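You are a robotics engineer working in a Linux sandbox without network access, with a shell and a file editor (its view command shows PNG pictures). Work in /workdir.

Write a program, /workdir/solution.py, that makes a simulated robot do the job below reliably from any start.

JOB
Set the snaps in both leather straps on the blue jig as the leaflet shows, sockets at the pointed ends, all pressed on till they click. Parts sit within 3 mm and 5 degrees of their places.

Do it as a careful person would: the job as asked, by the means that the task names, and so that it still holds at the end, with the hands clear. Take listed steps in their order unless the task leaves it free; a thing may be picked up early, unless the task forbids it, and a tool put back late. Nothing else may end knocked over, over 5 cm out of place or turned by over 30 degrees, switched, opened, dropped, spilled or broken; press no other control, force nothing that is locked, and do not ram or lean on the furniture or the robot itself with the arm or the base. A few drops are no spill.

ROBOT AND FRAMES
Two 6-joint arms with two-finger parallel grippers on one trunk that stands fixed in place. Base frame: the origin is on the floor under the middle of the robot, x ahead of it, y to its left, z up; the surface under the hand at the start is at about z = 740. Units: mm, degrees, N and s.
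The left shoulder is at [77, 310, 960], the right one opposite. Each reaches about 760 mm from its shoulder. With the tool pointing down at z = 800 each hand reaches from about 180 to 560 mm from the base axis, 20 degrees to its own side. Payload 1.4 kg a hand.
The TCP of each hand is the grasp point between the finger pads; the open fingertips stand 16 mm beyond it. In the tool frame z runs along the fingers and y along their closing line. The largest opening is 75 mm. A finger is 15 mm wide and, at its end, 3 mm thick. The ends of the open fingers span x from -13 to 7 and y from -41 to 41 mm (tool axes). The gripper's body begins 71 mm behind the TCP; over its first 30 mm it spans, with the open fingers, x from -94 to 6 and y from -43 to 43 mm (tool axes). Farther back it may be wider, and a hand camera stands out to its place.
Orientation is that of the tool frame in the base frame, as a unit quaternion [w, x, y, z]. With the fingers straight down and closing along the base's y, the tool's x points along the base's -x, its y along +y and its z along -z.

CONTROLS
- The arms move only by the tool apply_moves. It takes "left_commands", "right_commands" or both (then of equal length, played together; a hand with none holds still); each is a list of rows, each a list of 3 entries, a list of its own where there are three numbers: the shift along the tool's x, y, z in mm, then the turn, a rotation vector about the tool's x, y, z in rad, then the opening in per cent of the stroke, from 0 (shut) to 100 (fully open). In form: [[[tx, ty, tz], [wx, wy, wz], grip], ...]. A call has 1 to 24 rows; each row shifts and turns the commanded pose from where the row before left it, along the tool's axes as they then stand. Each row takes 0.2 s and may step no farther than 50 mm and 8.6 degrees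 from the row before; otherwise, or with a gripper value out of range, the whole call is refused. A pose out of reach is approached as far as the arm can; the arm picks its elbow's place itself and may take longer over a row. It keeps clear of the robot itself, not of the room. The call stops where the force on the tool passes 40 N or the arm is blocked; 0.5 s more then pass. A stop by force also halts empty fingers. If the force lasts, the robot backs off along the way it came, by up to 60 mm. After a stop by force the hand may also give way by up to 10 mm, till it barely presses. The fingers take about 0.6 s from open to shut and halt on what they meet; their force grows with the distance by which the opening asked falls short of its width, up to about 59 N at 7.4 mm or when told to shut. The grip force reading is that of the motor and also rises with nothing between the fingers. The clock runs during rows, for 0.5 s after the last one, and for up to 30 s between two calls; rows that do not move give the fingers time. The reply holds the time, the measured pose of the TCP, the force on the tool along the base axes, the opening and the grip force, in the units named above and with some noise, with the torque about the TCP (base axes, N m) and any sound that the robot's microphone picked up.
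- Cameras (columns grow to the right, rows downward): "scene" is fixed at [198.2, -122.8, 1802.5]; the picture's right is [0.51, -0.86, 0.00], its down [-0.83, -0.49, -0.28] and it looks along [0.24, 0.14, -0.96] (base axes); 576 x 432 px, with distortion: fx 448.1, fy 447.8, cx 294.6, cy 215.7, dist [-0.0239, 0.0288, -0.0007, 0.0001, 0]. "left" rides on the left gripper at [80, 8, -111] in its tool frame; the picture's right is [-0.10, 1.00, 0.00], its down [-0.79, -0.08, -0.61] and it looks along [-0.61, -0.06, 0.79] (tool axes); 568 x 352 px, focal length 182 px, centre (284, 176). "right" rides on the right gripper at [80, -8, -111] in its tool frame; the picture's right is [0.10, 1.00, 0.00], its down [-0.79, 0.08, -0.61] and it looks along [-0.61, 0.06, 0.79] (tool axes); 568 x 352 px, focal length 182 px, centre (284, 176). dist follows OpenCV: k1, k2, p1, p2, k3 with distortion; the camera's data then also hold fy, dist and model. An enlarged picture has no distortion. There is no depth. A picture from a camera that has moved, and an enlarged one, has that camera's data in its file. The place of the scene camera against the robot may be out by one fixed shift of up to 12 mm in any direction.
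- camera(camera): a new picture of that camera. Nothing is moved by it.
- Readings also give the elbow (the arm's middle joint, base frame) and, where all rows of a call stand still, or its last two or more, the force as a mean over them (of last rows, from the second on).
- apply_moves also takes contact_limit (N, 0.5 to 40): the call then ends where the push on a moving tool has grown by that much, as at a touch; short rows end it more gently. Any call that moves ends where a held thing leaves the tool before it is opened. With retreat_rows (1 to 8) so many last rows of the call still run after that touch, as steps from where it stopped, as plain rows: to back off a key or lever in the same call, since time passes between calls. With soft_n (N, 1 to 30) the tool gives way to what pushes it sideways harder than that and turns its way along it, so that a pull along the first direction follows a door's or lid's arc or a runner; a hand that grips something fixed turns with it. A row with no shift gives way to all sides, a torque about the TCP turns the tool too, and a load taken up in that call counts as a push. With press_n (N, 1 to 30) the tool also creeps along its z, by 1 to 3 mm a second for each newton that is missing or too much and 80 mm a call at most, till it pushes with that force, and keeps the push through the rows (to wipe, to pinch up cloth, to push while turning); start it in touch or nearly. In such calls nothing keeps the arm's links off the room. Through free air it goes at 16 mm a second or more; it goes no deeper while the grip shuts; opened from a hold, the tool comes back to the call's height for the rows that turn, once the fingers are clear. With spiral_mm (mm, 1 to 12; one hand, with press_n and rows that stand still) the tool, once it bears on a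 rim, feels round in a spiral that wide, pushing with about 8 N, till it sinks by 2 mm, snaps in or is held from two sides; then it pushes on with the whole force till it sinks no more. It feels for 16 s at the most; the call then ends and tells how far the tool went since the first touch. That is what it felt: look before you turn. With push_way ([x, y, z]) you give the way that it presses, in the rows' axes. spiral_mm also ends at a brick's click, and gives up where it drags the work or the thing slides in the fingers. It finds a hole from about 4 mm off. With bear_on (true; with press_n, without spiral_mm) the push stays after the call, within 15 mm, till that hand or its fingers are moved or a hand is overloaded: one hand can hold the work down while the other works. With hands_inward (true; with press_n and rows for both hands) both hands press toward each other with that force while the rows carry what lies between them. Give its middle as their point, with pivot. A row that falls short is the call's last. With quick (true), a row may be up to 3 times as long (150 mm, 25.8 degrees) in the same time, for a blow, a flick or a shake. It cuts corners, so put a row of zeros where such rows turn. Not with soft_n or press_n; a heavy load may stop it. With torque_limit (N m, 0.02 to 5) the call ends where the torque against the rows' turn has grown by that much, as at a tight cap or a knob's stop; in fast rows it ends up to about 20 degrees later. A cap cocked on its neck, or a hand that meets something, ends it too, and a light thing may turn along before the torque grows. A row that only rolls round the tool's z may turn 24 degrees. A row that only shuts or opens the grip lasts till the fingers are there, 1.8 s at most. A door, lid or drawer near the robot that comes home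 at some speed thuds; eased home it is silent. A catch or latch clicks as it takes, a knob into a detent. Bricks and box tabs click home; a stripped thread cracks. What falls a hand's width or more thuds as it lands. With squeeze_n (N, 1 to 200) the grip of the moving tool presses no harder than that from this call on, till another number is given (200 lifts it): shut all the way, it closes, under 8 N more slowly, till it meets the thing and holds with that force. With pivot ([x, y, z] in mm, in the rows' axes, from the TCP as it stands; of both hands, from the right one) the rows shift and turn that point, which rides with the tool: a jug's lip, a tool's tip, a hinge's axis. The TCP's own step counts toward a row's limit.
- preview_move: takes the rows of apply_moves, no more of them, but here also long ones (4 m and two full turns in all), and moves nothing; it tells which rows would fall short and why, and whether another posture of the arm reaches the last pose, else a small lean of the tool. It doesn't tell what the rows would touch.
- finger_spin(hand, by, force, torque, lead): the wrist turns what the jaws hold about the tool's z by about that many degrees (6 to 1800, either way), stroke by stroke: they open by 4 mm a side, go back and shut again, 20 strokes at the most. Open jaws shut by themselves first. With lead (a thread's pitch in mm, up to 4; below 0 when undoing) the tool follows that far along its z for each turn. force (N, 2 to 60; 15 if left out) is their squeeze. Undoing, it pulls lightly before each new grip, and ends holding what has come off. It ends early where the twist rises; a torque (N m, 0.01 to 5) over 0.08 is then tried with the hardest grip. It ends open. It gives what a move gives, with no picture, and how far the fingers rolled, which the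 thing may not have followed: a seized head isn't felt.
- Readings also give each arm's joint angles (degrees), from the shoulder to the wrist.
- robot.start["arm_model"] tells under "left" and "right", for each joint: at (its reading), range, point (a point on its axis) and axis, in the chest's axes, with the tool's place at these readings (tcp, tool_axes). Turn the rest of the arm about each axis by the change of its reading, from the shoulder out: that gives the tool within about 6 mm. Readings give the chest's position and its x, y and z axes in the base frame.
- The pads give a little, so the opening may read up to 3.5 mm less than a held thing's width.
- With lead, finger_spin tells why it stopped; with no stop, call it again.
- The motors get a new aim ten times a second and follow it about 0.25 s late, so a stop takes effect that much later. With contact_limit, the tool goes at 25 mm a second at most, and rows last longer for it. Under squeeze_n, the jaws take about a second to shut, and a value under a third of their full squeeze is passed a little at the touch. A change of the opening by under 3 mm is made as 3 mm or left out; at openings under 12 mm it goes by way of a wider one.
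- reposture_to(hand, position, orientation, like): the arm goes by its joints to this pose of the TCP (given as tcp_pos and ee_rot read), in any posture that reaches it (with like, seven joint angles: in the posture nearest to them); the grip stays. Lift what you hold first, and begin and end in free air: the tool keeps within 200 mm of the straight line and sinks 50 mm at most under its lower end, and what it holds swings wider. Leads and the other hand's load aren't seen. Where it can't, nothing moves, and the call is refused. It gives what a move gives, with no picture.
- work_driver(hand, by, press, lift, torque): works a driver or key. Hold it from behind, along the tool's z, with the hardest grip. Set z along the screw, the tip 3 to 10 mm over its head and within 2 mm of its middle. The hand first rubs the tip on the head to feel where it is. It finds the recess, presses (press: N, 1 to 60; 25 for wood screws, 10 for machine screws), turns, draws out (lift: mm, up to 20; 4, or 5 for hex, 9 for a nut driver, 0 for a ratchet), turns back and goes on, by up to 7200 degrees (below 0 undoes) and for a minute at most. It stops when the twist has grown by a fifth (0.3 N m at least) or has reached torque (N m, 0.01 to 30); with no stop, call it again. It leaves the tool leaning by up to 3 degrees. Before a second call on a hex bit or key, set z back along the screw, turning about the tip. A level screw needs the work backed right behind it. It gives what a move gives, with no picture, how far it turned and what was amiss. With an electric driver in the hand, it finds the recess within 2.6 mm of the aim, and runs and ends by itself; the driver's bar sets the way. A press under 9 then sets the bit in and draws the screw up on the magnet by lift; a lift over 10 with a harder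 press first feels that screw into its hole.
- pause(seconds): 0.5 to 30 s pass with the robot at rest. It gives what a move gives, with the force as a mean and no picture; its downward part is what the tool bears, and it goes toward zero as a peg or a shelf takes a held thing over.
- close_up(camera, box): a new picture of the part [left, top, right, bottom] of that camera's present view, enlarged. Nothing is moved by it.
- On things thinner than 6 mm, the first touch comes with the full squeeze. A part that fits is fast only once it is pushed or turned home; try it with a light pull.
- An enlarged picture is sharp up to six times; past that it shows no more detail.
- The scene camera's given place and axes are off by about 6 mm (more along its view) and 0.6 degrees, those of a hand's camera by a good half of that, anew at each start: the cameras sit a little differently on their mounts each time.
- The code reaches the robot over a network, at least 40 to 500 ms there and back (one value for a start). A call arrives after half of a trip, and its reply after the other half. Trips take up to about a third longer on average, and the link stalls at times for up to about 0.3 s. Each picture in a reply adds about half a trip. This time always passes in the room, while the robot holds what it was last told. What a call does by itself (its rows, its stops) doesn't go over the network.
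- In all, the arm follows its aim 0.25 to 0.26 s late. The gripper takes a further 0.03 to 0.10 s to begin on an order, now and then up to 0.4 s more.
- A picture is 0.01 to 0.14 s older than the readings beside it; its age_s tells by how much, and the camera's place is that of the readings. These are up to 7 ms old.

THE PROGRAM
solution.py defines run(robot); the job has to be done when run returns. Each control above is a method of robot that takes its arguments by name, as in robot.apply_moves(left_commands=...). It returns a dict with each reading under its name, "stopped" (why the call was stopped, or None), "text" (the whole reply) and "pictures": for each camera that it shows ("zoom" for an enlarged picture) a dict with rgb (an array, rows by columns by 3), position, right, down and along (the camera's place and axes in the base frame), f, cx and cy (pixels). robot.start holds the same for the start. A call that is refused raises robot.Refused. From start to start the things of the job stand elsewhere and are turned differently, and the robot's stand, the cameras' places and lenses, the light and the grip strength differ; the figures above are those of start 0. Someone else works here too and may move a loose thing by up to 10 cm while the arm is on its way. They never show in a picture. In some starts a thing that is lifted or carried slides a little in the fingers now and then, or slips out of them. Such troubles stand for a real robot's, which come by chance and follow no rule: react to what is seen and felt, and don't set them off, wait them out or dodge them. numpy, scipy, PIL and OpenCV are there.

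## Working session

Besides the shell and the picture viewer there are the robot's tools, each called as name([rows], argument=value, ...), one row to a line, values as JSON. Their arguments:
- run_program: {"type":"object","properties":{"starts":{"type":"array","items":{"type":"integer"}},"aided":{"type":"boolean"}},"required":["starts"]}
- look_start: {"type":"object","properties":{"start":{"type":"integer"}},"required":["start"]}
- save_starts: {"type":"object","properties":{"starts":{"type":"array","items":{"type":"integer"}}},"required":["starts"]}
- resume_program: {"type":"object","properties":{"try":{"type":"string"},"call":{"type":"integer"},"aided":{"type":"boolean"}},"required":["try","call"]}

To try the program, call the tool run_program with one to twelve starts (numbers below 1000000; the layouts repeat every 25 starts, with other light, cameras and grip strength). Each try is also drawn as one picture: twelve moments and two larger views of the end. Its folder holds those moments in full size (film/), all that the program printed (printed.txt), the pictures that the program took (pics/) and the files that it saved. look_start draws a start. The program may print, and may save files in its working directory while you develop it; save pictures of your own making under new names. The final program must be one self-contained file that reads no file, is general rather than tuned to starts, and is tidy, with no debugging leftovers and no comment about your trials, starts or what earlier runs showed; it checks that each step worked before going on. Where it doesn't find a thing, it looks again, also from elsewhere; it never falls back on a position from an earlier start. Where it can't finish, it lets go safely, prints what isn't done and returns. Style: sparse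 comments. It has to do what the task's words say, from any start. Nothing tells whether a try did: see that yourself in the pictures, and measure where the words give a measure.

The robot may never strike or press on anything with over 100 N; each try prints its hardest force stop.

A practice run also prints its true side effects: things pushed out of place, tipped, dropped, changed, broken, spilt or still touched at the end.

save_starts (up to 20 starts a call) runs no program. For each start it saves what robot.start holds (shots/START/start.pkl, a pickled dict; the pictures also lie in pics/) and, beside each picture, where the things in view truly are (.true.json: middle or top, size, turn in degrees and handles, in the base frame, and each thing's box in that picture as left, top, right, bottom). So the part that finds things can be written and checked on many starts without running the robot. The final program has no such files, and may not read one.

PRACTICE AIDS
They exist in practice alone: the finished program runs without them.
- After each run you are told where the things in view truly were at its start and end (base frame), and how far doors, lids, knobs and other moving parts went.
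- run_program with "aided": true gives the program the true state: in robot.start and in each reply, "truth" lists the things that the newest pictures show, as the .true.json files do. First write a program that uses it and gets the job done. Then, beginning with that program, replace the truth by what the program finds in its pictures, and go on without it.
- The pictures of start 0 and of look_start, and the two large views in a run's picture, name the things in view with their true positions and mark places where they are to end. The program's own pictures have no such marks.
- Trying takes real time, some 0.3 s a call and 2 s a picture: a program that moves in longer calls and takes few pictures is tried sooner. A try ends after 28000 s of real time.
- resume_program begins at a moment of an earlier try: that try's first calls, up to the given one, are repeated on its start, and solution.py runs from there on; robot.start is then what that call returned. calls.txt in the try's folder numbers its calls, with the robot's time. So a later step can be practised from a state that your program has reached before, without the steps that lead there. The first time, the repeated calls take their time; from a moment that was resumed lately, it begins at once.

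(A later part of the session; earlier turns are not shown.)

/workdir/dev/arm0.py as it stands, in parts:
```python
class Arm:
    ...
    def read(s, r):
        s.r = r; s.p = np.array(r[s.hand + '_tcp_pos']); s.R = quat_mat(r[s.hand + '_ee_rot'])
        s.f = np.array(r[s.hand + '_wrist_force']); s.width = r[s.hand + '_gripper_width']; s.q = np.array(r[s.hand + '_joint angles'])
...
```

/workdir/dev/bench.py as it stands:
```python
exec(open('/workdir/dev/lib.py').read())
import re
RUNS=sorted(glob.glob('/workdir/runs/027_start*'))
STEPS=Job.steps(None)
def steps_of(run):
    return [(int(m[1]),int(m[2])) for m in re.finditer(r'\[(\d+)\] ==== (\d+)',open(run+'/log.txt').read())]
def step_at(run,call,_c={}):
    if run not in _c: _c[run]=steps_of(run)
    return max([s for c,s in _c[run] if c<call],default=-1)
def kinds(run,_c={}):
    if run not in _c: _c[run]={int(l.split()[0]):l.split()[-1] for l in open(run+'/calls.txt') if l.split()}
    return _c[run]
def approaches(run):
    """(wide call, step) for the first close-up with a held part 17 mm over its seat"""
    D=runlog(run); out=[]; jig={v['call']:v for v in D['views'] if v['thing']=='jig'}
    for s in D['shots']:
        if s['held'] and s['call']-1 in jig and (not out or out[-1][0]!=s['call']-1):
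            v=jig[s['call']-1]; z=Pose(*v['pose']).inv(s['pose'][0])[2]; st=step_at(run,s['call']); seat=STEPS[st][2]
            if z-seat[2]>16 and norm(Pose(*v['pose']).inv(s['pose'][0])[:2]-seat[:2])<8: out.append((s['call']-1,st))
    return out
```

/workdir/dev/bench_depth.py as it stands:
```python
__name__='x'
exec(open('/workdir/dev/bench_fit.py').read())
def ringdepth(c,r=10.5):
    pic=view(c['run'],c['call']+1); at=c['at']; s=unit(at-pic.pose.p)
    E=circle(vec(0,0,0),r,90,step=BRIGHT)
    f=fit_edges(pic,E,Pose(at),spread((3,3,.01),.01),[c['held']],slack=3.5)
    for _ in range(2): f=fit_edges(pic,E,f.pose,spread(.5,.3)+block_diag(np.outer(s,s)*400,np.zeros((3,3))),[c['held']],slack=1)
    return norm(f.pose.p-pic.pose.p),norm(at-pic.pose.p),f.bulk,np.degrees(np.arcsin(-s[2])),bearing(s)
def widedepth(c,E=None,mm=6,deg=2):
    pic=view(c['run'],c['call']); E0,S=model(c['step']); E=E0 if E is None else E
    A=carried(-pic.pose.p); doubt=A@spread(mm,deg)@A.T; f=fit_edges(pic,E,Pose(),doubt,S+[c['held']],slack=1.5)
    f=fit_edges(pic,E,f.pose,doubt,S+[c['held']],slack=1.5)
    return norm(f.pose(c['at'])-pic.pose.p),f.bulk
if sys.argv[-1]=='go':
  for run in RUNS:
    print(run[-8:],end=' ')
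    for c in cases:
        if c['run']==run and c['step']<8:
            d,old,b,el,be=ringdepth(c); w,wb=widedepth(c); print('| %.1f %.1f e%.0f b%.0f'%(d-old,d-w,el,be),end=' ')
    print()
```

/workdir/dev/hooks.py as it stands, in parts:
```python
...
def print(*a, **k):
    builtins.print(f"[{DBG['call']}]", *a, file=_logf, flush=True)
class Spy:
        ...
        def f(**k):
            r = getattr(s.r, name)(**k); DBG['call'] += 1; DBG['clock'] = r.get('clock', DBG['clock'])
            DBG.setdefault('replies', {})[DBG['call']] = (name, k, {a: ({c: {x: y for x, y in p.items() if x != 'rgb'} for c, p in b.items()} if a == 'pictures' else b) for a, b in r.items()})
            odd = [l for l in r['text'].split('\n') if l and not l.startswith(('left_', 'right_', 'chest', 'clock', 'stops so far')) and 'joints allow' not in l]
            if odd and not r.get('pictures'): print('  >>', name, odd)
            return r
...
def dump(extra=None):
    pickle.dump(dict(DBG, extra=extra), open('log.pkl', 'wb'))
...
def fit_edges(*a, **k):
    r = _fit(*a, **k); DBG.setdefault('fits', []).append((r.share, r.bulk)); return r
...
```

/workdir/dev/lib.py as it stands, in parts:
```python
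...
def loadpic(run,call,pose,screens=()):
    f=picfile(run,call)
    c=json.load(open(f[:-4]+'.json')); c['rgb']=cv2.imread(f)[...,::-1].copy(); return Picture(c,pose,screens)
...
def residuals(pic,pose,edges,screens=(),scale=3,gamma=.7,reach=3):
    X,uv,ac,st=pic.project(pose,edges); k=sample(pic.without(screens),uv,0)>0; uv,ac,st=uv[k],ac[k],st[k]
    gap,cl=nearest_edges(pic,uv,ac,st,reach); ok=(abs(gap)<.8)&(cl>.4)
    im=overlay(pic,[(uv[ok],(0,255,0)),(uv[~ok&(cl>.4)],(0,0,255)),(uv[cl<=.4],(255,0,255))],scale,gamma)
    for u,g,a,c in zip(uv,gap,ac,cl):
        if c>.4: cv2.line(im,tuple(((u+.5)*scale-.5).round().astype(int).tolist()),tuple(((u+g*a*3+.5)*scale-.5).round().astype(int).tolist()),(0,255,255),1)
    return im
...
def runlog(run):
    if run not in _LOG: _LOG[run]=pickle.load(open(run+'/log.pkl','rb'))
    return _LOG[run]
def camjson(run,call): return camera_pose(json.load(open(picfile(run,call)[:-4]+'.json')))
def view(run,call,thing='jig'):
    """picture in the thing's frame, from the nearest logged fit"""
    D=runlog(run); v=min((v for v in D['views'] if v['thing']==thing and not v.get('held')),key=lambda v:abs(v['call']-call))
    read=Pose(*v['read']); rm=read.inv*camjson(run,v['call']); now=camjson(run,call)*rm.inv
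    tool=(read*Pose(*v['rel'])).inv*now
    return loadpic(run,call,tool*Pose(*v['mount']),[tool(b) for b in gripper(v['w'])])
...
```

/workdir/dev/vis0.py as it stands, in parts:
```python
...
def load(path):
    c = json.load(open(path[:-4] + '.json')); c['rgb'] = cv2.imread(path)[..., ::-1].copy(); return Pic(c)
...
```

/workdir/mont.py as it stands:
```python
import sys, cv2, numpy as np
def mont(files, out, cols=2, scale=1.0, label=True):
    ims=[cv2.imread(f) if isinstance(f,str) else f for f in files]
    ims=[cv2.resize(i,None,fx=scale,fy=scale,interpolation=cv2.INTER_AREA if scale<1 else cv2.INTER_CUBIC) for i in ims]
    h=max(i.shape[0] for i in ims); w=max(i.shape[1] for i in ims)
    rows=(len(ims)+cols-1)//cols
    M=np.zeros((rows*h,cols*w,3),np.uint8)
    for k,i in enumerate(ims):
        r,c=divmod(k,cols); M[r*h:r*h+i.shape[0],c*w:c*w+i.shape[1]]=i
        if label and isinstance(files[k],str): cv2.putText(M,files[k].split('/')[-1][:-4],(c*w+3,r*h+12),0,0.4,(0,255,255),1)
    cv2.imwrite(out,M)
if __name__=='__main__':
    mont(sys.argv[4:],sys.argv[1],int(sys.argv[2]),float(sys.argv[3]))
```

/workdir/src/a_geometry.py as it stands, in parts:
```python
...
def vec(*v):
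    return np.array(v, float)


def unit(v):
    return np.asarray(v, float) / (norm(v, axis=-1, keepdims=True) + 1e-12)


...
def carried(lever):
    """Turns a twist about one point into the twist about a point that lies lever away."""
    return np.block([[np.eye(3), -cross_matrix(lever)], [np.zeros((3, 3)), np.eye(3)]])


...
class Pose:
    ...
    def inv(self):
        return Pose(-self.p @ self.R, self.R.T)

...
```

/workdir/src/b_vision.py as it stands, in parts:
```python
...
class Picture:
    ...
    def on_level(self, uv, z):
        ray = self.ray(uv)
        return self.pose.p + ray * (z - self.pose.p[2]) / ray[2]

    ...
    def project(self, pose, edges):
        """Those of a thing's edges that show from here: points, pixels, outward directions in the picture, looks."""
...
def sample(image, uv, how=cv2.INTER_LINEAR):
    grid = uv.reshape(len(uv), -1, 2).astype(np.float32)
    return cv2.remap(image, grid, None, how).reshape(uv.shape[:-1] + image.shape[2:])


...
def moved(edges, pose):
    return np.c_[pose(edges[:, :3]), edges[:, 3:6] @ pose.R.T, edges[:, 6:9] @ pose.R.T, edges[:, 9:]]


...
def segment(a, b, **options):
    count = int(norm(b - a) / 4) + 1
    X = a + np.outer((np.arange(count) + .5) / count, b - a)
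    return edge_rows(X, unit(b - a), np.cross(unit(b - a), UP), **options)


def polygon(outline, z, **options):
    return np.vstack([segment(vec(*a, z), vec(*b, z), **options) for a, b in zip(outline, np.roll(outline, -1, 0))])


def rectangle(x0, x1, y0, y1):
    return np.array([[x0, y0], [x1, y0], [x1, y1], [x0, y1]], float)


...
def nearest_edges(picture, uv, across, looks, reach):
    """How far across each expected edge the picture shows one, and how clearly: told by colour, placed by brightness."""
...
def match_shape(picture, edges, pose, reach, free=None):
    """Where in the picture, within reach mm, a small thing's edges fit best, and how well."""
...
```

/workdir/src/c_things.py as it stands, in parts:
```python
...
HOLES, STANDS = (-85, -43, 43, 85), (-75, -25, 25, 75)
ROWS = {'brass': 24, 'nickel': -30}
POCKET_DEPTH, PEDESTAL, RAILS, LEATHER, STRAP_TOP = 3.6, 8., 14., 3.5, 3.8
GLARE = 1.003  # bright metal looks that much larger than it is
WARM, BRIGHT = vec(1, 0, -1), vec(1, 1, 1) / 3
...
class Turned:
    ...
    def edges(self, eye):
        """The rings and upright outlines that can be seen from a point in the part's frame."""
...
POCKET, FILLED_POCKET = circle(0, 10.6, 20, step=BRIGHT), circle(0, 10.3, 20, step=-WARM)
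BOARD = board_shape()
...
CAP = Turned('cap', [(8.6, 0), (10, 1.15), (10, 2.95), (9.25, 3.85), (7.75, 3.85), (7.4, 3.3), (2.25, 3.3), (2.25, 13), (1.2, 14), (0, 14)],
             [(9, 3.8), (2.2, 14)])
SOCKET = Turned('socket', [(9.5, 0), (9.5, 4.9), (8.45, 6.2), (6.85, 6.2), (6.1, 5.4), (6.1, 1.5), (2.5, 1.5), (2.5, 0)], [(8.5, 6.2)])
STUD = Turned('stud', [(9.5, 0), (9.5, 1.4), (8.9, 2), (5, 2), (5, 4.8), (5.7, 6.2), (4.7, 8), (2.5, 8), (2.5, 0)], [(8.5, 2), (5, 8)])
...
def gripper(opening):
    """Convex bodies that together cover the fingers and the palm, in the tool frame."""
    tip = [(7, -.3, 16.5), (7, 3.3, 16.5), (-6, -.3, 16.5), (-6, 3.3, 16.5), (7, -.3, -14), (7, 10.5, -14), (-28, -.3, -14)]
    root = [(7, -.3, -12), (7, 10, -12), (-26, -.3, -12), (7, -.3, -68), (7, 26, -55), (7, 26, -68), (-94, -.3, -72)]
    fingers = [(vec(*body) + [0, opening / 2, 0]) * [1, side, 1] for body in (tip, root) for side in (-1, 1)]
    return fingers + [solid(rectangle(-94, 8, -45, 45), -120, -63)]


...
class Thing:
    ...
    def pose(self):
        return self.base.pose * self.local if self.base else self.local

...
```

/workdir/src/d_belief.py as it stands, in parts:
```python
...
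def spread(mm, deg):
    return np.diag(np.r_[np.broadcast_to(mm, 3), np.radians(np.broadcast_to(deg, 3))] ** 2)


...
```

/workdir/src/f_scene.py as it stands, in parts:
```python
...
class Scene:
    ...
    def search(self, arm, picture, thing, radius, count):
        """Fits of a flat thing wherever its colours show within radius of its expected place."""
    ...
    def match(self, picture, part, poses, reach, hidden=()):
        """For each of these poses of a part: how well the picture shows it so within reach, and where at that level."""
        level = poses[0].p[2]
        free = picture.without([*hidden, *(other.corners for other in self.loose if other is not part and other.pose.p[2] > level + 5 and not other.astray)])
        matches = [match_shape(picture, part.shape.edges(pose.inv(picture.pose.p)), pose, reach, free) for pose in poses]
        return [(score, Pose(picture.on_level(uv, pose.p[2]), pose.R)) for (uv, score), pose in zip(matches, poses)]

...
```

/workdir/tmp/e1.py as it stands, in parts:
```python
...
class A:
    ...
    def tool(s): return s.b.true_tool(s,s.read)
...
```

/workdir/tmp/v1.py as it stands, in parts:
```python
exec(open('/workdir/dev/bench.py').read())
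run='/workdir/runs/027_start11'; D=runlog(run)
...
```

run_program(starts=[0,3,13,8], aided=true)

```text
start 0: the program ran to its end; ended at 590 s after 371 calls; force stops 0; side effects: none; picture: runs/029_start0/film.png
truly, at the start (base frame, mm): snap jig middle [451.0, 12.0, 751.0], turned 4.0 degrees; brass snap cap middle [427.0, 279.0, 767.0], turned -66.0 degrees; brass snap cap middle [448.0, 233.0, 767.0], turned -66.0 degrees; brass snap cap middle [468.0, 187.0, 767.0], turned -66.0 degrees; brass snap cap middle [488.0, 142.0, 767.0], turned -66.0 degrees; brown leather strap middle [633.0, 13.0, 756.0], turned -83.0 degrees; nickel snap cap middle [582.0, -287.0, 767.0], turned -117.0 degrees; nickel snap cap middle [559.0, -331.0, 767.0], turned -117.0 degrees; nickel snap cap middle [536.0, -376.0, 767.0], turned -117.0 degrees; nickel snap cap middle [512.0, -420.0, 767.0], turned -117.0 degrees; black leather strap middle [697.0, 21.0, 756.0], turned -83.0 degrees; brass snap socket middle [515.0, 208.0, 763.0], turned -66.0 degrees; brass snap socket middle [475.0, 300.0, 763.0], turned -66.0 degrees; brass snap stud middle [536.0, 163.0, 764.0], turned -66.0 degrees; brass snap stud middle [495.0, 254.0, 764.0], turned -66.0 degrees; nickel snap socket middle [582.0, -400.0, 763.0], turned -117.0 degrees
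truly, at the end (base frame, mm): snap jig middle [451.0, 12.0, 751.0], turned 4.0 degrees; brass snap cap middle [356.0, -136.0, 746.0], turned -80.0 degrees; brass snap cap middle [352.0, -4.0, 763.0], turned -103.0 degrees; brass snap cap middle [468.0, 187.0, 767.0], turned -66.0 degrees; brass snap cap middle [287.0, -92.0, 746.0], turned 15.0 degrees; brown leather strap middle [633.0, 13.0, 756.0], turned -83.0 degrees; nickel snap cap middle [449.0, -112.0, 747.0], turned -93.0 degrees; nickel snap cap middle [251.0, -183.0, 747.0], turned -87.0 degrees; nickel snap cap middle [450.0, 9.0, 763.0], turned -70.0 degrees; nickel snap cap middle [507.0, -68.0, 746.0], turned -65.0 degrees; black leather strap middle [697.0, 21.0, 756.0], turned -83.0 degrees; brass snap socket middle [392.0, 36.0, 759.0], turned 128.0 degrees; brass snap socket middle [438.0, -36.0, 759.0], turned -110.0 degrees; brass snap stud middle [407.0, -1.0, 760.0], turned -91.0 degrees; brass snap stud middle [495.0, 254.0, 764.0], turned -66.0 degrees; nickel snap socket middle [417.0, -281.0, 743.0], turned -112.0 degrees

start 3: the program ran to its end; ended at 484 s after 368 calls; force stops 0; side effects: none; picture: runs/029_start3/film.png
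truly, at the start (base frame, mm): snap jig middle [439.0, 5.0, 751.0], turned -17.0 degrees; brass snap cap middle [497.0, 354.0, 767.0], turned -108.0 degrees; brass snap cap middle [482.0, 306.0, 767.0], turned -108.0 degrees; brass snap cap middle [466.0, 259.0, 767.0], turned -108.0 degrees; brass snap cap middle [451.0, 211.0, 767.0], turned -108.0 degrees; brown leather strap middle [626.0, 4.0, 756.0], turned -90.0 degrees; nickel snap cap middle [474.0, -146.0, 767.0], turned -85.0 degrees; nickel snap cap middle [479.0, -196.0, 767.0], turned -85.0 degrees; nickel snap cap middle [483.0, -245.0, 767.0], turned -85.0 degrees; nickel snap cap middle [487.0, -295.0, 767.0], turned -85.0 degrees; black leather strap middle [690.0, 4.0, 756.0], turned -90.0 degrees; brass snap socket middle [516.0, 243.0, 763.0], turned -108.0 degrees; brass snap socket middle [547.0, 338.0, 763.0], turned -108.0 degrees; brass snap stud middle [501.0, 195.0, 764.0], turned -108.0 degrees; brass snap stud middle [531.0, 290.0, 764.0], turned -108.0 degrees; nickel snap socket middle [535.0, -241.0, 763.0], turned -85.0 degrees
truly, at the end (base frame, mm): snap jig middle [439.0, 5.0, 751.0], turned -17.0 degrees; brass snap cap middle [414.0, -10.0, 763.0], turned -157.0 degrees; brass snap cap middle [296.0, -89.0, 747.0], turned -166.0 degrees; brass snap cap middle [355.0, -14.0, 763.0], turned -150.0 degrees; brass snap cap middle [371.0, 169.0, 747.0], turned -117.0 degrees; brown leather strap middle [626.0, 4.0, 756.0], turned -90.0 degrees; nickel snap cap middle [476.0, -147.0, 767.0], turned -85.0 degrees; nickel snap cap middle [430.0, 36.0, 763.0], turned -56.0 degrees; nickel snap cap middle [470.0, -95.0, 747.0], turned -66.0 degrees; nickel snap cap middle [459.0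, -10.0, 763.0], turned -50.0 degrees; black leather strap middle [690.0, 4.0, 756.0], turned -90.0 degrees; brass snap socket middle [384.0, 50.0, 759.0], turned -141.0 degrees; brass snap socket middle [369.0, 109.0, 743.0], turned -149.0 degrees; brass snap stud middle [405.0, -69.0, 744.0], turned -143.0 degrees; brass snap stud middle [319.0, 279.0, 744.0], turned -115.0 degrees; nickel snap socket middle [527.0, -116.0, 755.0], turned -74.0 degrees

start 13: the program ran to its end; ended at 545 s after 391 calls; force stops 0; side effects: none; picture: runs/029_start13/film.png
truly, at the start (base frame, mm): snap jig middle [437.0, -40.0, 751.0], turned -128.0 degrees; brass snap cap middle [485.0, 337.0, 767.0], turned -87.0 degrees; brass snap cap middle [488.0, 287.0, 767.0], turned -87.0 degrees; brass snap cap middle [490.0, 237.0, 767.0], turned -87.0 degrees; brass snap cap middle [492.0, 187.0, 767.0], turned -87.0 degrees; brown leather strap middle [613.0, -45.0, 756.0], turned -88.0 degrees; nickel snap cap middle [594.0, -257.0, 767.0], turned -94.0 degrees; nickel snap cap middle [590.0, -307.0, 767.0], turned -94.0 degrees; nickel snap cap middle [586.0, -357.0, 767.0], turned -94.0 degrees; nickel snap cap middle [582.0, -407.0, 767.0], turned -94.0 degrees; black leather strap middle [677.0, -43.0, 756.0], turned -88.0 degrees; brass snap socket middle [542.0, 239.0, 763.0], turned -87.0 degrees; brass snap socket middle [537.0, 339.0, 763.0], turned -87.0 degrees; brass snap stud middle [544.0, 189.0, 764.0], turned -87.0 degrees; brass snap stud middle [539.0, 289.0, 764.0], turned -87.0 degrees; nickel snap socket middle [638.0, -361.0, 763.0], turned -94.0 degrees
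truly, at the end (base frame, mm): snap jig middle [437.0, -40.0, 751.0], turned -128.0 degrees; brass snap cap middle [405.0, -99.0, 763.0], turned -142.0 degrees; brass snap cap middle [319.0, -28.0, 746.0], turned 167.0 degrees; brass snap cap middle [259.0, -39.0, 746.0], turned -168.0 degrees; brass snap cap middle [361.0, -89.0, 759.0], turned -144.0 degrees; brown leather strap middle [613.0, -45.0, 756.0], turned -88.0 degrees; nickel snap cap middle [409.0, -13.0, 763.0], turned -56.0 degrees; nickel snap cap middle [526.0, -73.0, 747.0], turned -67.0 degrees; nickel snap cap middle [501.0, -24.0, 763.0], turned -55.0 degrees; nickel snap cap middle [572.0, -209.0, 747.0], turned -72.0 degrees; black leather strap middle [677.0, -43.0, 756.0], turned -88.0 degrees; brass snap socket middle [433.0, -59.0, 759.0], turned -124.0 degrees; brass snap socket middle [537.0, 339.0, 763.0], turned -87.0 degrees; brass snap stud middle [543.0, 188.0, 764.0], turned -81.0 degrees; brass snap stud middle [539.0, 289.0, 764.0], turned -87.0 degrees; nickel snap socket middle [416.0, -219.0, 743.0], turned -70.0 degrees

start 8: the program ran to its end; ended at 474 s after 328 calls; force stops 0; side effects: none; picture: runs/029_start8/film.png
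truly, at the start (base frame, mm): snap jig middle [446.0, -71.0, 751.0], turned -6.0 degrees; brass snap cap middle [408.0, 293.0, 767.0], turned -87.0 degrees; brass snap cap middle [411.0, 243.0, 767.0], turned -87.0 degrees; brass snap cap middle [413.0, 193.0, 767.0], turned -87.0 degrees; brass snap cap middle [415.0, 143.0, 767.0], turned -87.0 degrees; brown leather strap middle [626.0, 4.0, 756.0], turned -90.0 degrees; nickel snap cap middle [476.0, -197.0, 767.0], turned -101.0 degrees; nickel snap cap middle [467.0, -246.0, 767.0], turned -101.0 degrees; nickel snap cap middle [457.0, -295.0, 767.0], turned -101.0 degrees; nickel snap cap middle [447.0, -344.0, 767.0], turned -101.0 degrees; black leather strap middle [690.0, 4.0, 756.0], turned -90.0 degrees; brass snap socket middle [465.0, 196.0, 763.0], turned -87.0 degrees; brass snap socket middle [460.0, 296.0, 763.0], turned -87.0 degrees; brass snap stud middle [467.0, 146.0, 764.0], turned -87.0 degrees; brass snap stud middle [463.0, 246.0, 764.0], turned -87.0 degrees; nickel snap socket middle [508.0, -306.0, 763.0], turned -101.0 degrees
truly, at the end (base frame, mm): snap jig middle [446.0, -71.0, 751.0], turned -6.0 degrees; brass snap cap middle [287.0, -85.0, 747.0], turned -141.0 degrees; brass snap cap middle [552.0, 158.0, 747.0], turned -93.0 degrees; brass snap cap middle [354.0, 34.0, 747.0], turned -120.0 degrees; brass snap cap middle [415.0, 144.0, 767.0], turned -87.0 degrees; brown leather strap middle [626.0, 4.0, 756.0], turned -90.0 degrees; nickel snap cap middle [335.0, -25.0, 763.0], turned -83.0 degrees; nickel snap cap middle [435.0, -115.0, 763.0], turned -82.0 degrees; nickel snap cap middle [242.0, -19.0, 747.0], turned -46.0 degrees; nickel snap cap middle [447.0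, -346.0, 767.0], turned -107.0 degrees; black leather strap middle [690.0, 4.0, 756.0], turned -90.0 degrees; brass snap socket middle [514.0, 2.0, 743.0], turned -104.0 degrees; brass snap socket middle [549.0, 81.0, 743.0], turned -111.0 degrees; brass snap stud middle [467.0, 147.0, 764.0], turned -87.0 degrees; brass snap stud middle [351.0, -74.0, 760.0], turned -119.0 degrees; nickel snap socket middle [510.0, -45.0, 759.0], turned -71.0 degrees
```

```bash
cd /workdir && for s in 0 3 13 8; do echo start $s; python3 - <<EOF
import pickle
D=pickle.load(open('/workdir/runs/029_start$s/log.pkl','rb')); print(len(D['extra']),[ (x['part'],x['tilt']) for x in D['extra']][::2])
EOF
grep "Setback\|Trouble\|Error\|unseen" runs/029_start$s/log.txt | cut -c1-140| grep -v "raise "; done; grep -h DROP runs/029_start*/log.txt | awk 'NR%2' | python3 -c "
import sys,re,numpy as np
d=[]
for l in sys.stdin:
    m=re.findall(r'\[([^\]]*)\]',l)
    if len(m)==3: a,b=(np.array(x.split(),float) for x in m[1:]); d.append(int(np.hypot(*(a-b)[:2])))
print(sorted(d))"
```

```text
start 0
21 [(15, 0), (8, 128), (9, 0), (5, 0), (6, 128), (14, 128), (10, 0), (0, 0), (13, 180), (4, 0), (2, 0)]
[69] DROP unseen nickel stud
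<run_path>.Setback: the nickel stud does not sit in the fingers
[236] DROP unseen nickel socket
<run_path>.Trouble: the right arm does not get through
start 3
24 [(12, 0), (11, 0), (15, 0), (6, 0), (2, 0), (10, 0), (9, 0), (13, 0), (14, 0), (5, 0), (8, 0), (4, 0)]
[144] DROP unseen nickel stud
[165] DROP unseen nickel socket
start 13
20 [(0, 0), (6, 0), (5, 0), (8, 0), (10, 128), (14, 0), (4, 0), (2, 0), (12, 128), (13, 0)]
[175] DROP unseen nickel stud
<run_path>.Setback: the brass stud does not sit in the fingers
[264] DROP unseen nickel socket
[391] DROP unseen nickel stud
start 8
20 [(2, 0), (10, 0), (9, 0), (4, 0), (5, 0), (0, 0), (13, 0), (11, 0), (8, 0), (12, 0)]
<run_path>.Setback: the nickel stud does not sit in the fingers
<run_path>.Setback: the brass stud does not sit in the fingers
<run_path>.Setback: the nickel cap does not sit in the fingers
<run_path>.Setback: the nickel stud does not sit in the fingers
[0, 0, 0, 1, 2, 2, 2, 2, 3, 3, 3, 3, 3, 3, 4, 5, 5, 5, 6, 6, 7, 8, 8, 8, 8, 9, 9, 9, 9, 10, 10, 11, 11, 13, 14, 16, 18, 19, 21, 26, 28, 29, 45]
```

```bash
cd /workdir && for s in 0 13 8; do grep -B14 "Traceback" runs/029_start$s/log.txt | grep "pick\|measure\| at \|shut\|>>\|settle" | cut -c1-150; echo; done; grep -h -A9 "pick .* stud" runs/029_start3/log.txt | grep "pick\|measure\| at \|shut"
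```

```text
[170] pick nickel stud right 18.000000000000007
[174]    settle 2.5 1 [ 2.05 -0.71  0.93] room 28
[176]    measure nickel stud [-0.75 -0.42  0.41] tilt -0.1 score 0.32 bulk 0.79
[178]    settle (1.4, 1.4, 1) 2 [-1.06  0.2  -0.68] room 31
[180]    settle (1.4, 1.4, 1) 1 [ 0.52 -0.33  0.49] room 31
[181]    settle (1.4, 1.4, 1) 0 [ 0.66 -0.3  -0.09] room 32
[181]  at [ 0.55 -0.18 -0.13]
[182]  shut 16.1
[330]    measure nickel cap [-0.36  0.16  0.62] tilt -0.0 score 0.35 bulk 0.86
[331]    settle (1.4, 1.4, 1) 1 [0.89 0.48 0.19] room 47
[332]    settle (1.4, 1.4, 1) 0 [ 0.55  0.09 -0.03] room 47
[332]  at [0.71 0.17 0.02]
[333]  shut 3.2
[344]   >> apply_moves ['right hand out of reach, approached as far as the arm can: row 9 (row 9: joint 4 at its end (1 is at the shoulder); short by 
[345]   >> apply_moves ['right hand out of reach, approached as far as the arm can: row 1 (row 1: joint 4 at its end (1 is at the shoulder); short by 
[346]   >> apply_moves ['right hand out of reach, approached as far as the arm can: row 2 (row 2: joint 4 at its end (1 is at the shoulder); short by 

[228] pick brass stud left 18.000000000000007
[233]    settle 2.5 2 [-1.1   0.07  1.48] room 46
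[235]    measure brass stud [-0.5  -0.32  0.63] tilt -0.0 score 0.31 bulk 0.78
[240]    settle (1.4, 1.4, 1) 5 [ 0.4   0.7  -0.89] room 49
[241]    settle (1.4, 1.4, 1) 0 [ 0.51 -0.61 -1.05] room 49
[241]  at [ 0.5  -0.51 -1.06]
[242]  shut 16.1

[103] pick nickel stud right 10.000000000000012
[108]    settle 2.5 1 [-0.97  0.69 -1.16] room 45
[110]    measure nickel stud [-0.62 -0.17  0.53] tilt -0.1 score 0.29 bulk 0.77
[113]    settle (1.4, 1.4, 1) 3 [-0.16  0.57 -0.45] room 47
[114]    settle (1.4, 1.4, 1) 0 [-0.34  0.77 -0.97] room 47
[114]  at [-0.23  0.77 -0.95]
[115]  shut 16.5
  File "solution.py", line 1354, in pick
[116] pick brass stud left 24.000000000000004
[122]    settle 2.5 1 [0.61 0.   1.79] room 64
[124]    measure brass stud [-0.2   0.3   0.32] tilt -0.1 score 0.31 bulk 0.77
[125]    settle (1.4, 1.4, 1) 1 [-0.14  0.86 -0.37] room 63
[126]    settle (1.4, 1.4, 1) 0 [-0.35  0.81 -0.55] room 63
[126]  at [-0.07  0.78 -0.43]
[127]  shut 16.2
[250] pick nickel cap right 10.000000000000012
[256]    settle 2.5 2 [1.97 0.07 1.61] room 52
[258]    measure nickel cap [-0.28  0.07  0.68] tilt -0.0 score 0.34 bulk 0.88
[259]    settle (1.4, 1.4, 1) 1 [ 0.34 -0.4  -0.74] room 55
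[260]    settle (1.4, 1.4, 1) 0 [ 0.06 -0.44 -0.83] room 55
[260]  at [ 0.26 -0.35 -0.8 ]
[261]  shut 14.9
[287] pick nickel stud right 10.000000000000012
[293]    settle 2.5 1 [0.47 0.83 0.69] room 41
[295]    measure nickel stud [-0.32  0.01  0.49] tilt -0.1 score 0.30 bulk 0.79
[298]    settle (1.4, 1.4, 1) 3 [ 0.48  0.45 -0.16] room 44
[299]    settle (1.4, 1.4, 1) 0 [ 0.44  0.53 -0.56] room 44
[299]  at [ 0.53  0.56 -0.55]
[300]  shut 16.0

[49] pick brass stud left 11.999999999999988
[55]    measure brass stud [-0.43  0.09  0.64] tilt -0.1 score 0.38 bulk 0.84
[59]  at [ 0.99 -0.1  -0.87]
[60]  shut 9.4
[74] pick brass stud left 11.999999999999988
[80]    measure brass stud [-0.63  0.08  0.78] tilt -0.1 score 0.36 bulk 0.83
[121] pick nickel stud right 11.999999999999988
[128]    measure nickel stud [-0.49  0.04  0.69] tilt -0.1 score 0.31 bulk 0.79
[135]  at [ 0.64 -0.73 -0.27]
[136]  shut 9.4
```

```bash
cd /workdir && grep -A14 "^\[250\] pick" runs/029_start8/log.txt | cut -c1-130; cat > tmp/r4.py <<'EOF'
exec(open('/workdir/dev/lib.py').read())
run='/workdir/runs/029_start8'; D=runlog(run)
v=[v for v in D['views'] if v['call']==260 and v['thing']=='board'][0]
rel=Pose(*v['rel']); tool=rel.inv
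pic=loadpic(run,260,tool*Pose(*v['mount']),[tool(b) for b in gripper(v['w'])])
im=residuals(pic,Pose(),BOARD.edges,scale=3)
cv2.imwrite('/workdir/tmp/a.png',im[:800]); print(tool.p)
EOF
python3 tmp/r4.py
```

```text
[250] pick nickel cap right 10.000000000000012
[253]    reg r board seek True 0.93/0.98 [ 0.19 -1.84  1.63 -0.04 -0.09 -0.19]
[256]    settle 2.5 2 [1.97 0.07 1.61] room 52
[257]    reg r board track True 0.95/0.99 [ 0.12  0.4  -0.08  0.    0.12  0.  ]
[258]    measure nickel cap [-0.28  0.07  0.68] tilt -0.0 score 0.34 bulk 0.88
[259]    settle (1.4, 1.4, 1) 1 [ 0.34 -0.4  -0.74] room 55
[260]    reg r board track True 0.91/0.97 [ 0.09 -0.26 -0.02  0.02  0.07 -0.02]
[260]    settle (1.4, 1.4, 1) 0 [ 0.06 -0.44 -0.83] room 55
[260]  at [ 0.26 -0.35 -0.8 ]
[261]  shut 14.9
[262] Traceback (most recent call last):
  File "solution.py", line 1861, in run
    job.fetch(part, vec(0, 0, 0)); arm = part.base
    ~~~~~~~~~^^^^^^^^^^^^^^^^^^^^
  File "solution.py", line 1318, in fetch
[-75.77  26.42  30.96]
```

View /workdir/tmp/a.png

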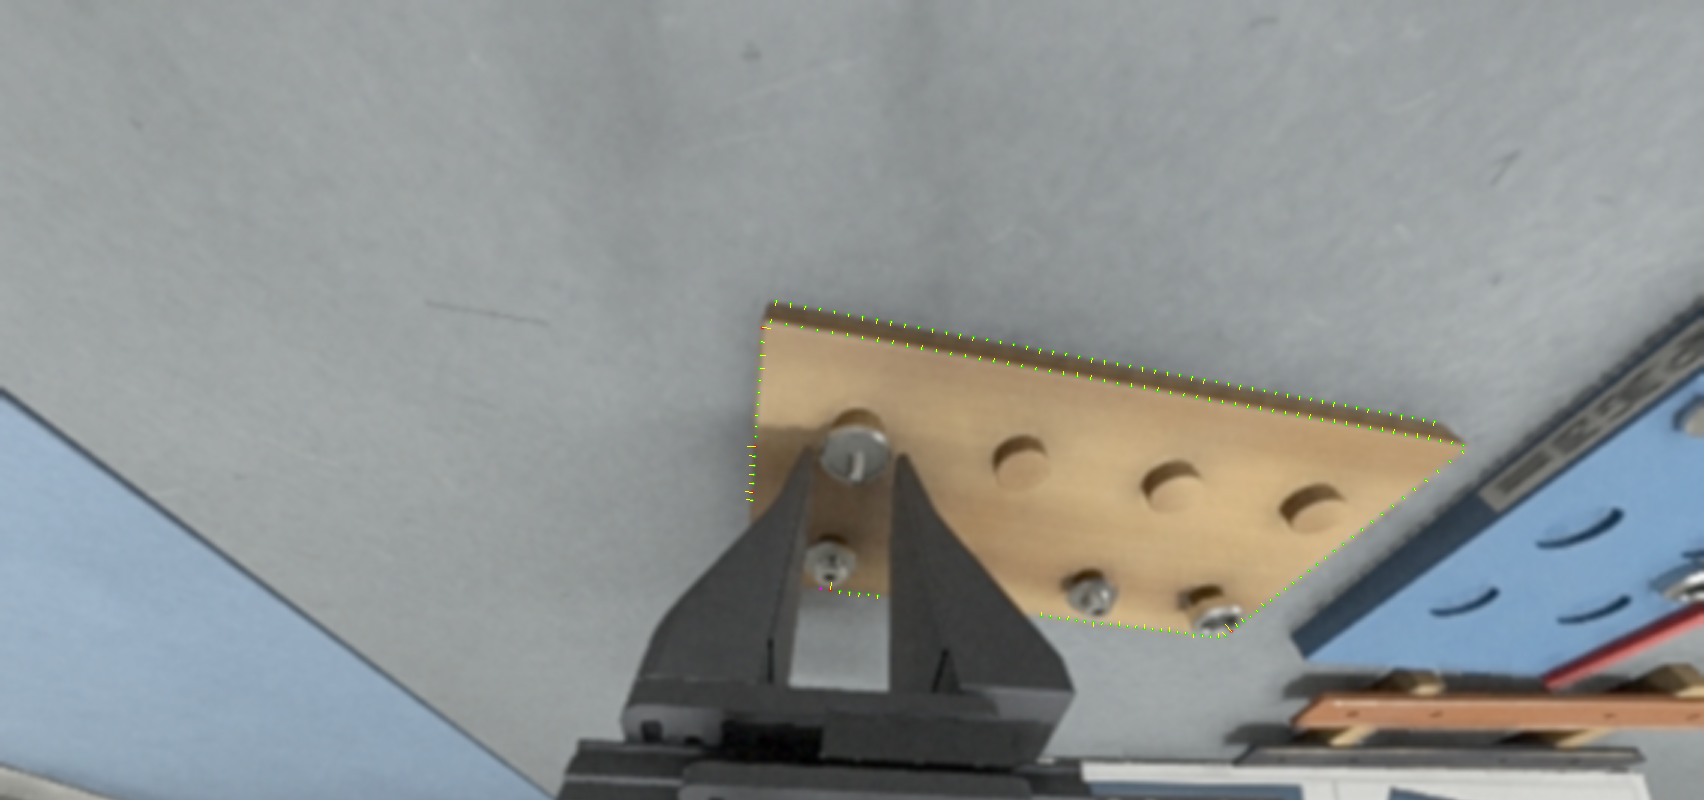

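```bash
cd /workdir && cat > dev/bench_board.py <<'EOF'
exec(open('/workdir/dev/bench.py').read())
SH={'cap':CAP,'stud':STUD,'socket':SOCKET}
def picks(run):
    """(wide call, close-up call, shape name, kind)"""
    D=runlog(run); L=open(run+'/log.txt').read(); out=[]; name=None
    boards={}
    for v in D['views']:
        if v['thing']=='board' and v['care']=='track': boards[v['call']]=v
    for l in L.split('\n'):
        m=re.match(r'\[(\d+)\] pick (\w+) (\w+) \w+ ([\d.]+)',l)
        if m: name,first,lean=m[3],True,float(m[4]); metal=m[2]
        m=re.match(r'\[(\d+)\] +(measure|held \[)',l)
        if m and name and int(m[1])-1 in boards: out.append(dict(run=run,v=boards[int(m[1])-1],call=int(m[1]),shape=name,kind=m[2][0],lean=lean,metal=metal))
    return out
def pics(c):
    v=c['v']; tool=Pose(*v['rel']).inv; S=[tool(b) for b in gripper(v['w'])]; cam=tool*Pose(*v['mount'])
    d=camjson(c['run'],c['call']-1).inv*camjson(c['run'],c['call'])
    return loadpic(c['run'],c['call']-1,cam,S),loadpic(c['run'],c['call'],cam*d,S),tool
def sized(pic,shape,pose):
    uv,score=match_shape(pic,shape.edges(pose.inv(pic.pose.p)),pose,9); p=Pose(pic.on_level(uv,pose.p[2]))
    s=unit(p.p-pic.pose.p); E=shape.edges(p.inv(pic.pose.p)); E[:,:3]*=GLARE; x=pic.pose.R[:,0]
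    for _ in range(3): f=fit_edges(pic,E,p,spread(.3,.2)+block_diag(np.outer(s,s)*9,np.outer(x,x)*np.radians(1)**2),slack=.6); p=f.pose
    return p,f.bulk
if sys.argv[-1]=='make':
    cases=[]
    for run in sorted(glob.glob('/workdir/runs/029_start*')):
        for c in picks(run):
            w,n,tool=pics(c); tip=tool([3,0,16]); at=min((vec(x,y,PEDESTAL) for x in STANDS for y in (-26,26)),key=lambda X:norm((X-tip)[:2]))
            p,b=sized(n,SH[c['shape']],Pose(at)); c['X']=w.pose.inv(p.p); c['bulk']=b; c['z']=p.p[2]-PEDESTAL; cases.append(c)
        for k in 'mh': print(run[-7:],k,' '.join('%s%s%.0f:%.1f'%(c['metal'][0],c['shape'][:2],c['lean'],c['z']) for c in cases if c['run']==run and c['kind']==k))
    pickle.dump(cases,open('/workdir/tmp/bcases.pkl','wb'))
EOF
python3 dev/bench_board.py make; diff <(sed -n '/def pick/,/def release/p' tmp/src_v4/h_parts.py) /dev/null | head -40; grep -n "GRIPS =" -A1 tmp/src_v4/h_parts.py
```

```text
_start0 m bst14:1.1 nst22:0.1 bca12:1.7 bso12:1.3 nso18:0.8 nca18:1.6 nst18:0.3 bca12:1.5 nso26:0.6 bca12:1.5 nca18:0.7 bso12:0.5 nca18:1.1 nca18:0.5
_start0 h bst14:-1.3 nst22:-0.7 bca12:2.6 bso12:0.7 nso18:1.4 nca18:2.2 bca12:1.7 nso26:-0.3 bca12:2.7 nca18:1.4 bso12:-0.1 nca18:1.7 nca18:1.6
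start13 m nca14:0.9 nca14:1.0 nso24:0.2 bca18:1.3 nst26:-0.6 bca18:0.9 bca18:0.8 bst18:1.0 nso26:0.7 nca14:0.5 nca14:0.3 bca18:0.5 bso18:0.4 nst26:-0.4
start13 h nca14:1.7 nca14:3.0 nso24:-0.2 bca18:2.4 nst26:1.2 bca18:1.6 bca18:1.5 nso26:-0.6 nca14:2.2 nca14:1.2 bca18:1.3 bso18:-0.1 nst26:-1.2
_start3 m bca12:1.2 bst12:1.1 bst12:1.6 nca12:1.4 nst12:0.7 nso12:1.0 nca12:0.4 bca12:1.0 bso12:1.4 bso12:0.6 bca12:1.4 nso12:0.8 bca12:1.0 nca12:0.9
_start3 h bca12:2.0 bst12:2.9 bst12:-0.1 nca12:2.0 nst12:-9.2 nso12:-0.3 nca12:1.0 bca12:1.2 bso12:0.5 bso12:0.1 bca12:1.5 nso12:-0.0 bca12:1.6 nca12:1.4
_start8 m nca10:0.4 bca24:1.1 bso24:1.6 nst10:0.6 bst24:0.6 nca10:0.9 nso10:1.3 nca10:0.5 bso24:0.3 bst24:0.3 nca10:1.2 bca24:1.6 nst10:0.4 bca24:0.6
_start8 h nca10:0.9 bca24:1.7 bso24:1.0 nca10:1.8 nso10:0.4 nca10:0.9 bso24:-0.7 bst24:0.1 bca24:1.8 bca24:1.0
1,26d0
<     def pick(self, arm, part, lean):
<         scene, grip, base = self.scene, GRIPS[part.shape], part.base
<         print('pick', part.name, arm.hand, lean)
<         goal = lambda height=0: grip_pose(arm, part.shape, part.pose.p, lean) + height * UP
<         arm.grip = grip.wide
<         self.hover(arm, base, lambda: goal(40))
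<         scene.update(scene.close_up(arm, part.pose.p), part, reach=5)
<         arm.settle(goal(14), 2.5)
<         self.check(arm, base)
<         scene.measure(scene.close_up(arm, part.pose.p), part, 1, 0)
<         self.close_in(arm, base, goal, (1.4, 1.4, 1))
<         print(' at', arm.pose.p - goal().p)
<         arm.set_grip(0, squeeze_n=grip.squeeze)
<         print(' shut', arm.opening)
<         if abs(arm.opening - grip.shut) > 2:
<             arm.set_grip(grip.wide)
<             raise Setback(f'the {part.name} does not sit in the fingers')
<         before = part.pose
<         scene.look(arm, base)
<         scene.update(scene.close_up(arm, part.pose.p), part)
<         part.put(part.pose, arm)
<         arm.load = part
<         print(' held', part.pose.p - before.p, part.local.p, arm.pose.p - goal().p)
<         arm.shift(14 * UP, pace=.4)
< 
<     def release(self, arm, pose, base):
8:GRIPS = {CAP: Grip(24, 3.3, 6.2, 30, POCKET_DEPTH), SOCKET: Grip(33, 17, 2.2, 200, POST_HEIGHT), STUD: Grip(26, 9.5, 3.6, 200, POST_HEIGHT)}
9-
```

```bash
cd /workdir && python3 - <<'EOF'
import re,glob,numpy as np
for pat in ('027','029'):
    z={}
    for f in glob.glob(f'/workdir/runs/{pat}_start*/log.txt'):
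        name=None
        for l in open(f):
            m=re.search(r'pick \w+ (\w+)',l)
            if m: name=m[1]
            m=re.search(r'measure .*?\[([^\]]*)\]',l)
            if m and name: z.setdefault(name,[]).append(float(m[1].split()[2])); name=None
    print(pat,{k:(len(v),round(np.mean(v),2),round(np.std(v),2)) for k,v in z.items()})
EOF
cat > tmp/r5.py <<'EOF'
exec(open('/workdir/dev/bench_board.py').read())
cases=[c for c in pickle.load(open('/workdir/tmp/bcases.pkl','rb')) if c['kind']=='m']
P=[pics(c)[0] for c in cases]
def board(sil,cre,bot,h=12,zs=0,zc=0):
    o=lambda s: rectangle(-105+s,105-s,-55+s,55-s)
    return [polygon(o(sil),zs,step=-WARM,face=h,under=.7),polygon(o(bot),-h,step=-WARM,face=-h,over=3.5),polygon(o(cre),zc,step=-BRIGHT,face=h,over=.7)]
def ev(label,G):
    E=np.vstack(G); z=[];res=[[],[],[]]; b=[]
    for c,pic in zip(cases,P):
        A=carried(-pic.pose.p); f=fit_edges(pic,E,Pose(),A@spread(3,.6)@A.T,slack=1); X=(f.pose.inv*pic.pose)(c['X']); z.append(X[2]-PEDESTAL); b.append(f.bulk)
        for g,r in zip(G,res):
            _,uv,ac,lk=pic.project(f.pose,g); k=sample(pic.free,uv,0)>0 if len(uv) else []
            if np.sum(k): gap,cl=nearest_edges(pic,uv[k],ac[k],lk[k],2); r+=list(gap[cl>.4])
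    print(label,'z %.2f sd %.2f'%(np.mean(z),np.std(z)),'res',['%.2f/%.2f'%(np.median(r),np.median(np.abs(r))) for r in res],'bulk %.3f'%np.mean(b))
for a in [(0,0,0),(.3,.3,.3),(.5,.5,.5),(.5,0,.5),(.3,0,.6),(.5,0,.8),(.3,-.2,.8)]: ev(a,board(*a))
EOF
python3 tmp/r5.py
```

```text
027 {'cap': (77, np.float64(0.76), np.float64(0.59)), 'socket': (23, np.float64(0.99), np.float64(0.87)), 'stud': (21, np.float64(0.57), np.float64(0.4))}
029 {'cap': (29, np.float64(0.61), np.float64(0.22)), 'stud': (13, np.float64(0.45), np.float64(0.22)), 'socket': (14, np.float64(0.65), np.float64(0.19))}
(0, 0, 0) z 0.88 sd 0.56 res ['-0.00/0.12', '-0.39/0.39', '0.25/0.26'] bulk 0.977
(0.3, 0.3, 0.3) z 0.42 sd 0.54 res ['-0.00/0.10', '-0.38/0.38', '0.26/0.27'] bulk 0.979
(0.5, 0.5, 0.5) z 0.10 sd 0.54 res ['-0.01/0.10', '-0.37/0.37', '0.26/0.27'] bulk 0.979
(0.5, 0, 0.5) z 0.04 sd 0.43 res ['-0.00/0.10', '-0.04/0.13', '0.02/0.11'] bulk 0.979
(0.3, 0, 0.6) z 0.22 sd 0.41 res ['0.00/0.09', '0.02/0.12', '-0.02/0.11'] bulk 0.978
(0.5, 0, 0.8) z -0.12 sd 0.39 res ['0.00/0.09', '0.14/0.16', '-0.10/0.12'] bulk 0.960
(0.3, -0.2, 0.8) z 0.12 sd 0.41 res ['0.00/0.10', '0.28/0.28', '-0.19/0.20'] bulk 0.941
```

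```bash
cd /workdir && grep -h -A3 "def grip_pose" tmp/src_v4/h_parts.py; python3 - <<'EOF'
import re,glob,numpy as np
for pat in ('027','029'):
    out={}
    for f in sorted(glob.glob(f'/workdir/runs/{pat}_start*/log.txt')):
        name=None
        for l in open(f):
            m=re.search(r'pick \w+ (\w+) (\w)\w+ ([\d.]+)',l)
            if m: name,hand,lean=m[1],m[2],float(m[3])
            m=re.search(r'\]  at \[([^\]]*)\]',l)
            if m: z=float(m[1].split()[2])
            m=re.search(r'shut ([\d.]+)',l)
            if m and name=='stud': out.setdefault(f.split('/')[-2],[]).append('%s%.0f:%.1f>%s'%(hand,lean,z,m[1]))
    for k,v in out.items(): print(k,*v)
EOF
python3 - <<'EOF'
exec(open('/workdir/dev/lib.py').read())
for r in sorted(glob.glob('/workdir/runs/02[789]_start*')):
    D=runlog(r); s=r[-11:]
    for h in ('left','right'):
        v=[v for v in D['views'] if v['hand']==h]
        if v: s+=f"  {h} {v[-1]['mount'][0]}"
    print(s)
EOF
```

```text
def grip_pose(arm, shape, foot, lean):
    toward = arm.outward(foot)
    R = attitude(toward, lean)
    corner = foot + GRIPS[shape].height * UP - heading(toward) * np.clip(6.5 - lean / 7, 1.5, 5)
027_start10 l28:0.1>10.1
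027_start11 l10:0.8>9.5 l10:-0.2>9.4
027_start14 l10:0.4>9.4 l10:0.1>9.9 r10:-0.0>9.5 r10:-0.5>9.4
027_start3 l18:0.2>9.8 l26:0.2>9.4 r12:-0.9>9.4 r18:-0.4>9.8
027_start6 l28:0.5>9.3 l34:-0.2>9.2
027_start9 l28:0.5>9.2 l32:0.8>9.5 r18:-0.8>9.5 r18:-0.0>16.5 r18:0.6>16.2 r18:-1.0>16.2 r18:1.1>9.2 r18:-0.3>9.5
029_start0 l14:0.1>9.9 r22:0.3>9.3 r18:-0.1>16.1
029_start13 r26:0.5>9.4 l18:-1.1>16.1 r26:0.1>9.8
029_start3 l12:-0.9>9.4 l12:0.1>9.8 r12:-0.3>9.4
029_start8 r10:-0.9>16.5 l24:-0.4>16.2 l24:-0.0>9.3 r10:-0.6>16.0
027_start10  left [  87.58   10.63 -114.45]  right [  84.29   -8.33 -112.16]
027_start11  left [  75.18    6.3  -108.4 ]  right [  86.2    -9.   -114.21]
027_start13  left [  75.43    8.44 -110.12]  right [  78.22  -10.16 -105.68]
027_start14  left [  82.18    7.68 -110.69]  right [  82.7    -6.13 -114.11]
027_start16  left [  77.01    9.54 -106.58]  right [  80.91  -11.8  -109.4 ]
/027_start3  left [  80.85    7.81 -111.82]  right [  73.68  -10.43 -103.04]
/027_start4  left [  78.13    8.29 -108.75]  right [  87.51   -8.58 -110.2 ]
/027_start6  left [  79.02    9.85 -111.99]  right [  85.76   -7.09 -115.87]
/027_start8  left [  84.97    8.29 -113.42]  right [  80.87   -8.36 -115.74]
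/027_start9  left [  75.89    5.03 -107.32]  right [  85.01   -6.61 -111.97]
028_start16  left [  77.01    9.54 -106.58]  right [  80.92  -11.76 -109.43]
/028_start4  left [  78.13    8.29 -108.75]  right [  87.51   -8.58 -110.2 ]
/029_start0  left [  82.7    11.83 -108.25]  right [  77.46   -9.66 -111.17]
029_start13  left [  75.43    8.44 -110.12]  right [  78.22  -10.31 -105.67]
/029_start3  left [  80.85    7.81 -111.82]  right [  73.7   -10.72 -103.09]
/029_start8  left [  84.98    8.22 -113.44]  right [  80.89   -8.47 -115.78]
```

```bash
cd /workdir && cat > tmp/r6.py <<'EOF'
exec(open('/workdir/dev/bench_depth.py').read())
cs=[c for c in cases if c['step']<8 and 'start16' not in c['run']]
P=[view(c['run'],c['call']) for c in cs]
RD=[ringdepth(c,10.6)[0] for c in cs]
def jig(sil=0,cre=0,bot=0,h=15.8,fi=53.5,fo=59.1,fh=5.5,fb=53.5,fc=59.1,fic=53.5,fs=59.1):
    o=lambda s: rectangle(-135+s,135-s,-59+s,59-s)
    G={'sil':polygon(o(sil),0,step=WARM,face=h,under=.7),'bot':polygon(o(bot),-h,step=WARM,face=-h,over=3.5),'cre':polygon(o(cre),0,step=-BRIGHT,face=h,over=.7)}
    for k in ('sil','cre'):
        x,y,z=G[k][:,:3].T; G[k]=G[k][~((y>57.5)&(abs(G[k][:,7])>.9))]
    for k in ('cre','bot'):
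        x,y,z=G[k][:,:3].T; G[k]=G[k][~((y<-57.5)&(abs(x)<48))]
    for name,(way,y,z,looks) in dict(fi=(1, fi, fh, dict(step=-WARM, face=5.5, under=.7)), fb=(1, fb, 0, dict(step=BRIGHT / 3 - WARM, face=-5.5, over=.7)),
        fic=(1, fic, fh, dict(step=-BRIGHT, face=5.5, over=3.5)), fo=(-1, fo, fh, dict(step=-WARM, face=21.3, under=.7)),
        fc=(-1, fc, fh, dict(step=-BRIGHT, face=21.3, over=.7)), fs=(-1, fs, 0, dict(step=-WARM, face=-5.5, over=3.5))).items():
        G[name]=segment(vec(-135 * way, y, z), vec(135 * way, y, z), **looks)
    return G
def ev(**o):
    G=jig(**o); res={k:[] for k in [*G,'ring']}; dep=[]; lat=[]; b=[]
    for c,pic,rd in zip(cs,P,RD):
        G['ring']=np.vstack([moved(FILLED_POCKET if c['step']>4*k+j else POCKET,Pose((x,y,0))) for k,y in enumerate(ROWS.values()) for j,x in enumerate(HOLES)])
        A=carried(-pic.pose.p); f=fit_edges(pic,np.vstack(list(G.values())),Pose(),A@spread(3,.6)@A.T,[c['held']],slack=1.5); b.append(f.bulk)
        cam=f.pose.inv*pic.pose; r=cam.R@c['ray']; X=cam.p+r*(c['at'][2]-cam.p[2])/r[2]; lat.append(norm(X-c['at'])); dep.append(norm(cam.p-c['at'])-rd)
        for k,g in G.items():
            XX,uv,ac,lk=pic.project(f.pose,g); m=sample(pic.free,uv,0)>0 if len(uv) else []
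            if np.sum(m): gap,cl=nearest_edges(pic,uv[m],ac[m],lk[m],2); res[k]+=list((gap*pic.pose.inv(XX[m])[:,2]/pic.f)[cl>.4])
    print(o,'depth %.2f sd %.2f lat %.2f/%.2f bulk %.3f'%(np.median(dep),np.median(abs(dep-np.median(dep)))*1.5,np.median(lat),np.quantile(lat,.95),np.mean(b)),' '.join('%s %.2f/%.2f'%(k,np.median(r),np.median(np.abs(r))) for k,r in res.items() if r))
if __name__=='x':
    ev(); ev(sil=.3,bot=.5); ev(sil=.3,bot=.5,cre=-.2,fo=58.8)
EOF
python3 tmp/r6.py
```

```text
{} depth -0.64 sd 0.59 lat 0.15/0.42 bulk 0.901 sil 0.03/0.09 bot -0.23/0.24 cre 0.10/0.11 fi -0.02/0.06 fb -0.09/0.14 fic 0.24/0.24 fo 0.05/0.08 fc -0.06/0.12 fs -0.15/0.15 ring -0.07/0.18
{'sil': 0.3, 'bot': 0.5} depth -1.01 sd 0.56 lat 0.19/0.36 bulk 0.906 sil 0.09/0.11 bot 0.09/0.19 cre 0.01/0.08 fi 0.03/0.06 fb -0.11/0.14 fic 0.24/0.24 fo 0.05/0.08 fc -0.17/0.21 fs -0.26/0.26 ring -0.10/0.20
{'sil': 0.3, 'bot': 0.5, 'cre': -0.2, 'fo': 58.8} depth -1.04 sd 0.53 lat 0.22/0.40 bulk 0.901 sil 0.09/0.11 bot 0.14/0.19 cre -0.07/0.09 fi 0.05/0.07 fb -0.05/0.10 fic 0.30/0.30 fo 0.18/0.18 fc -0.16/0.20 fs -0.26/0.26 ring -0.09/0.21
```

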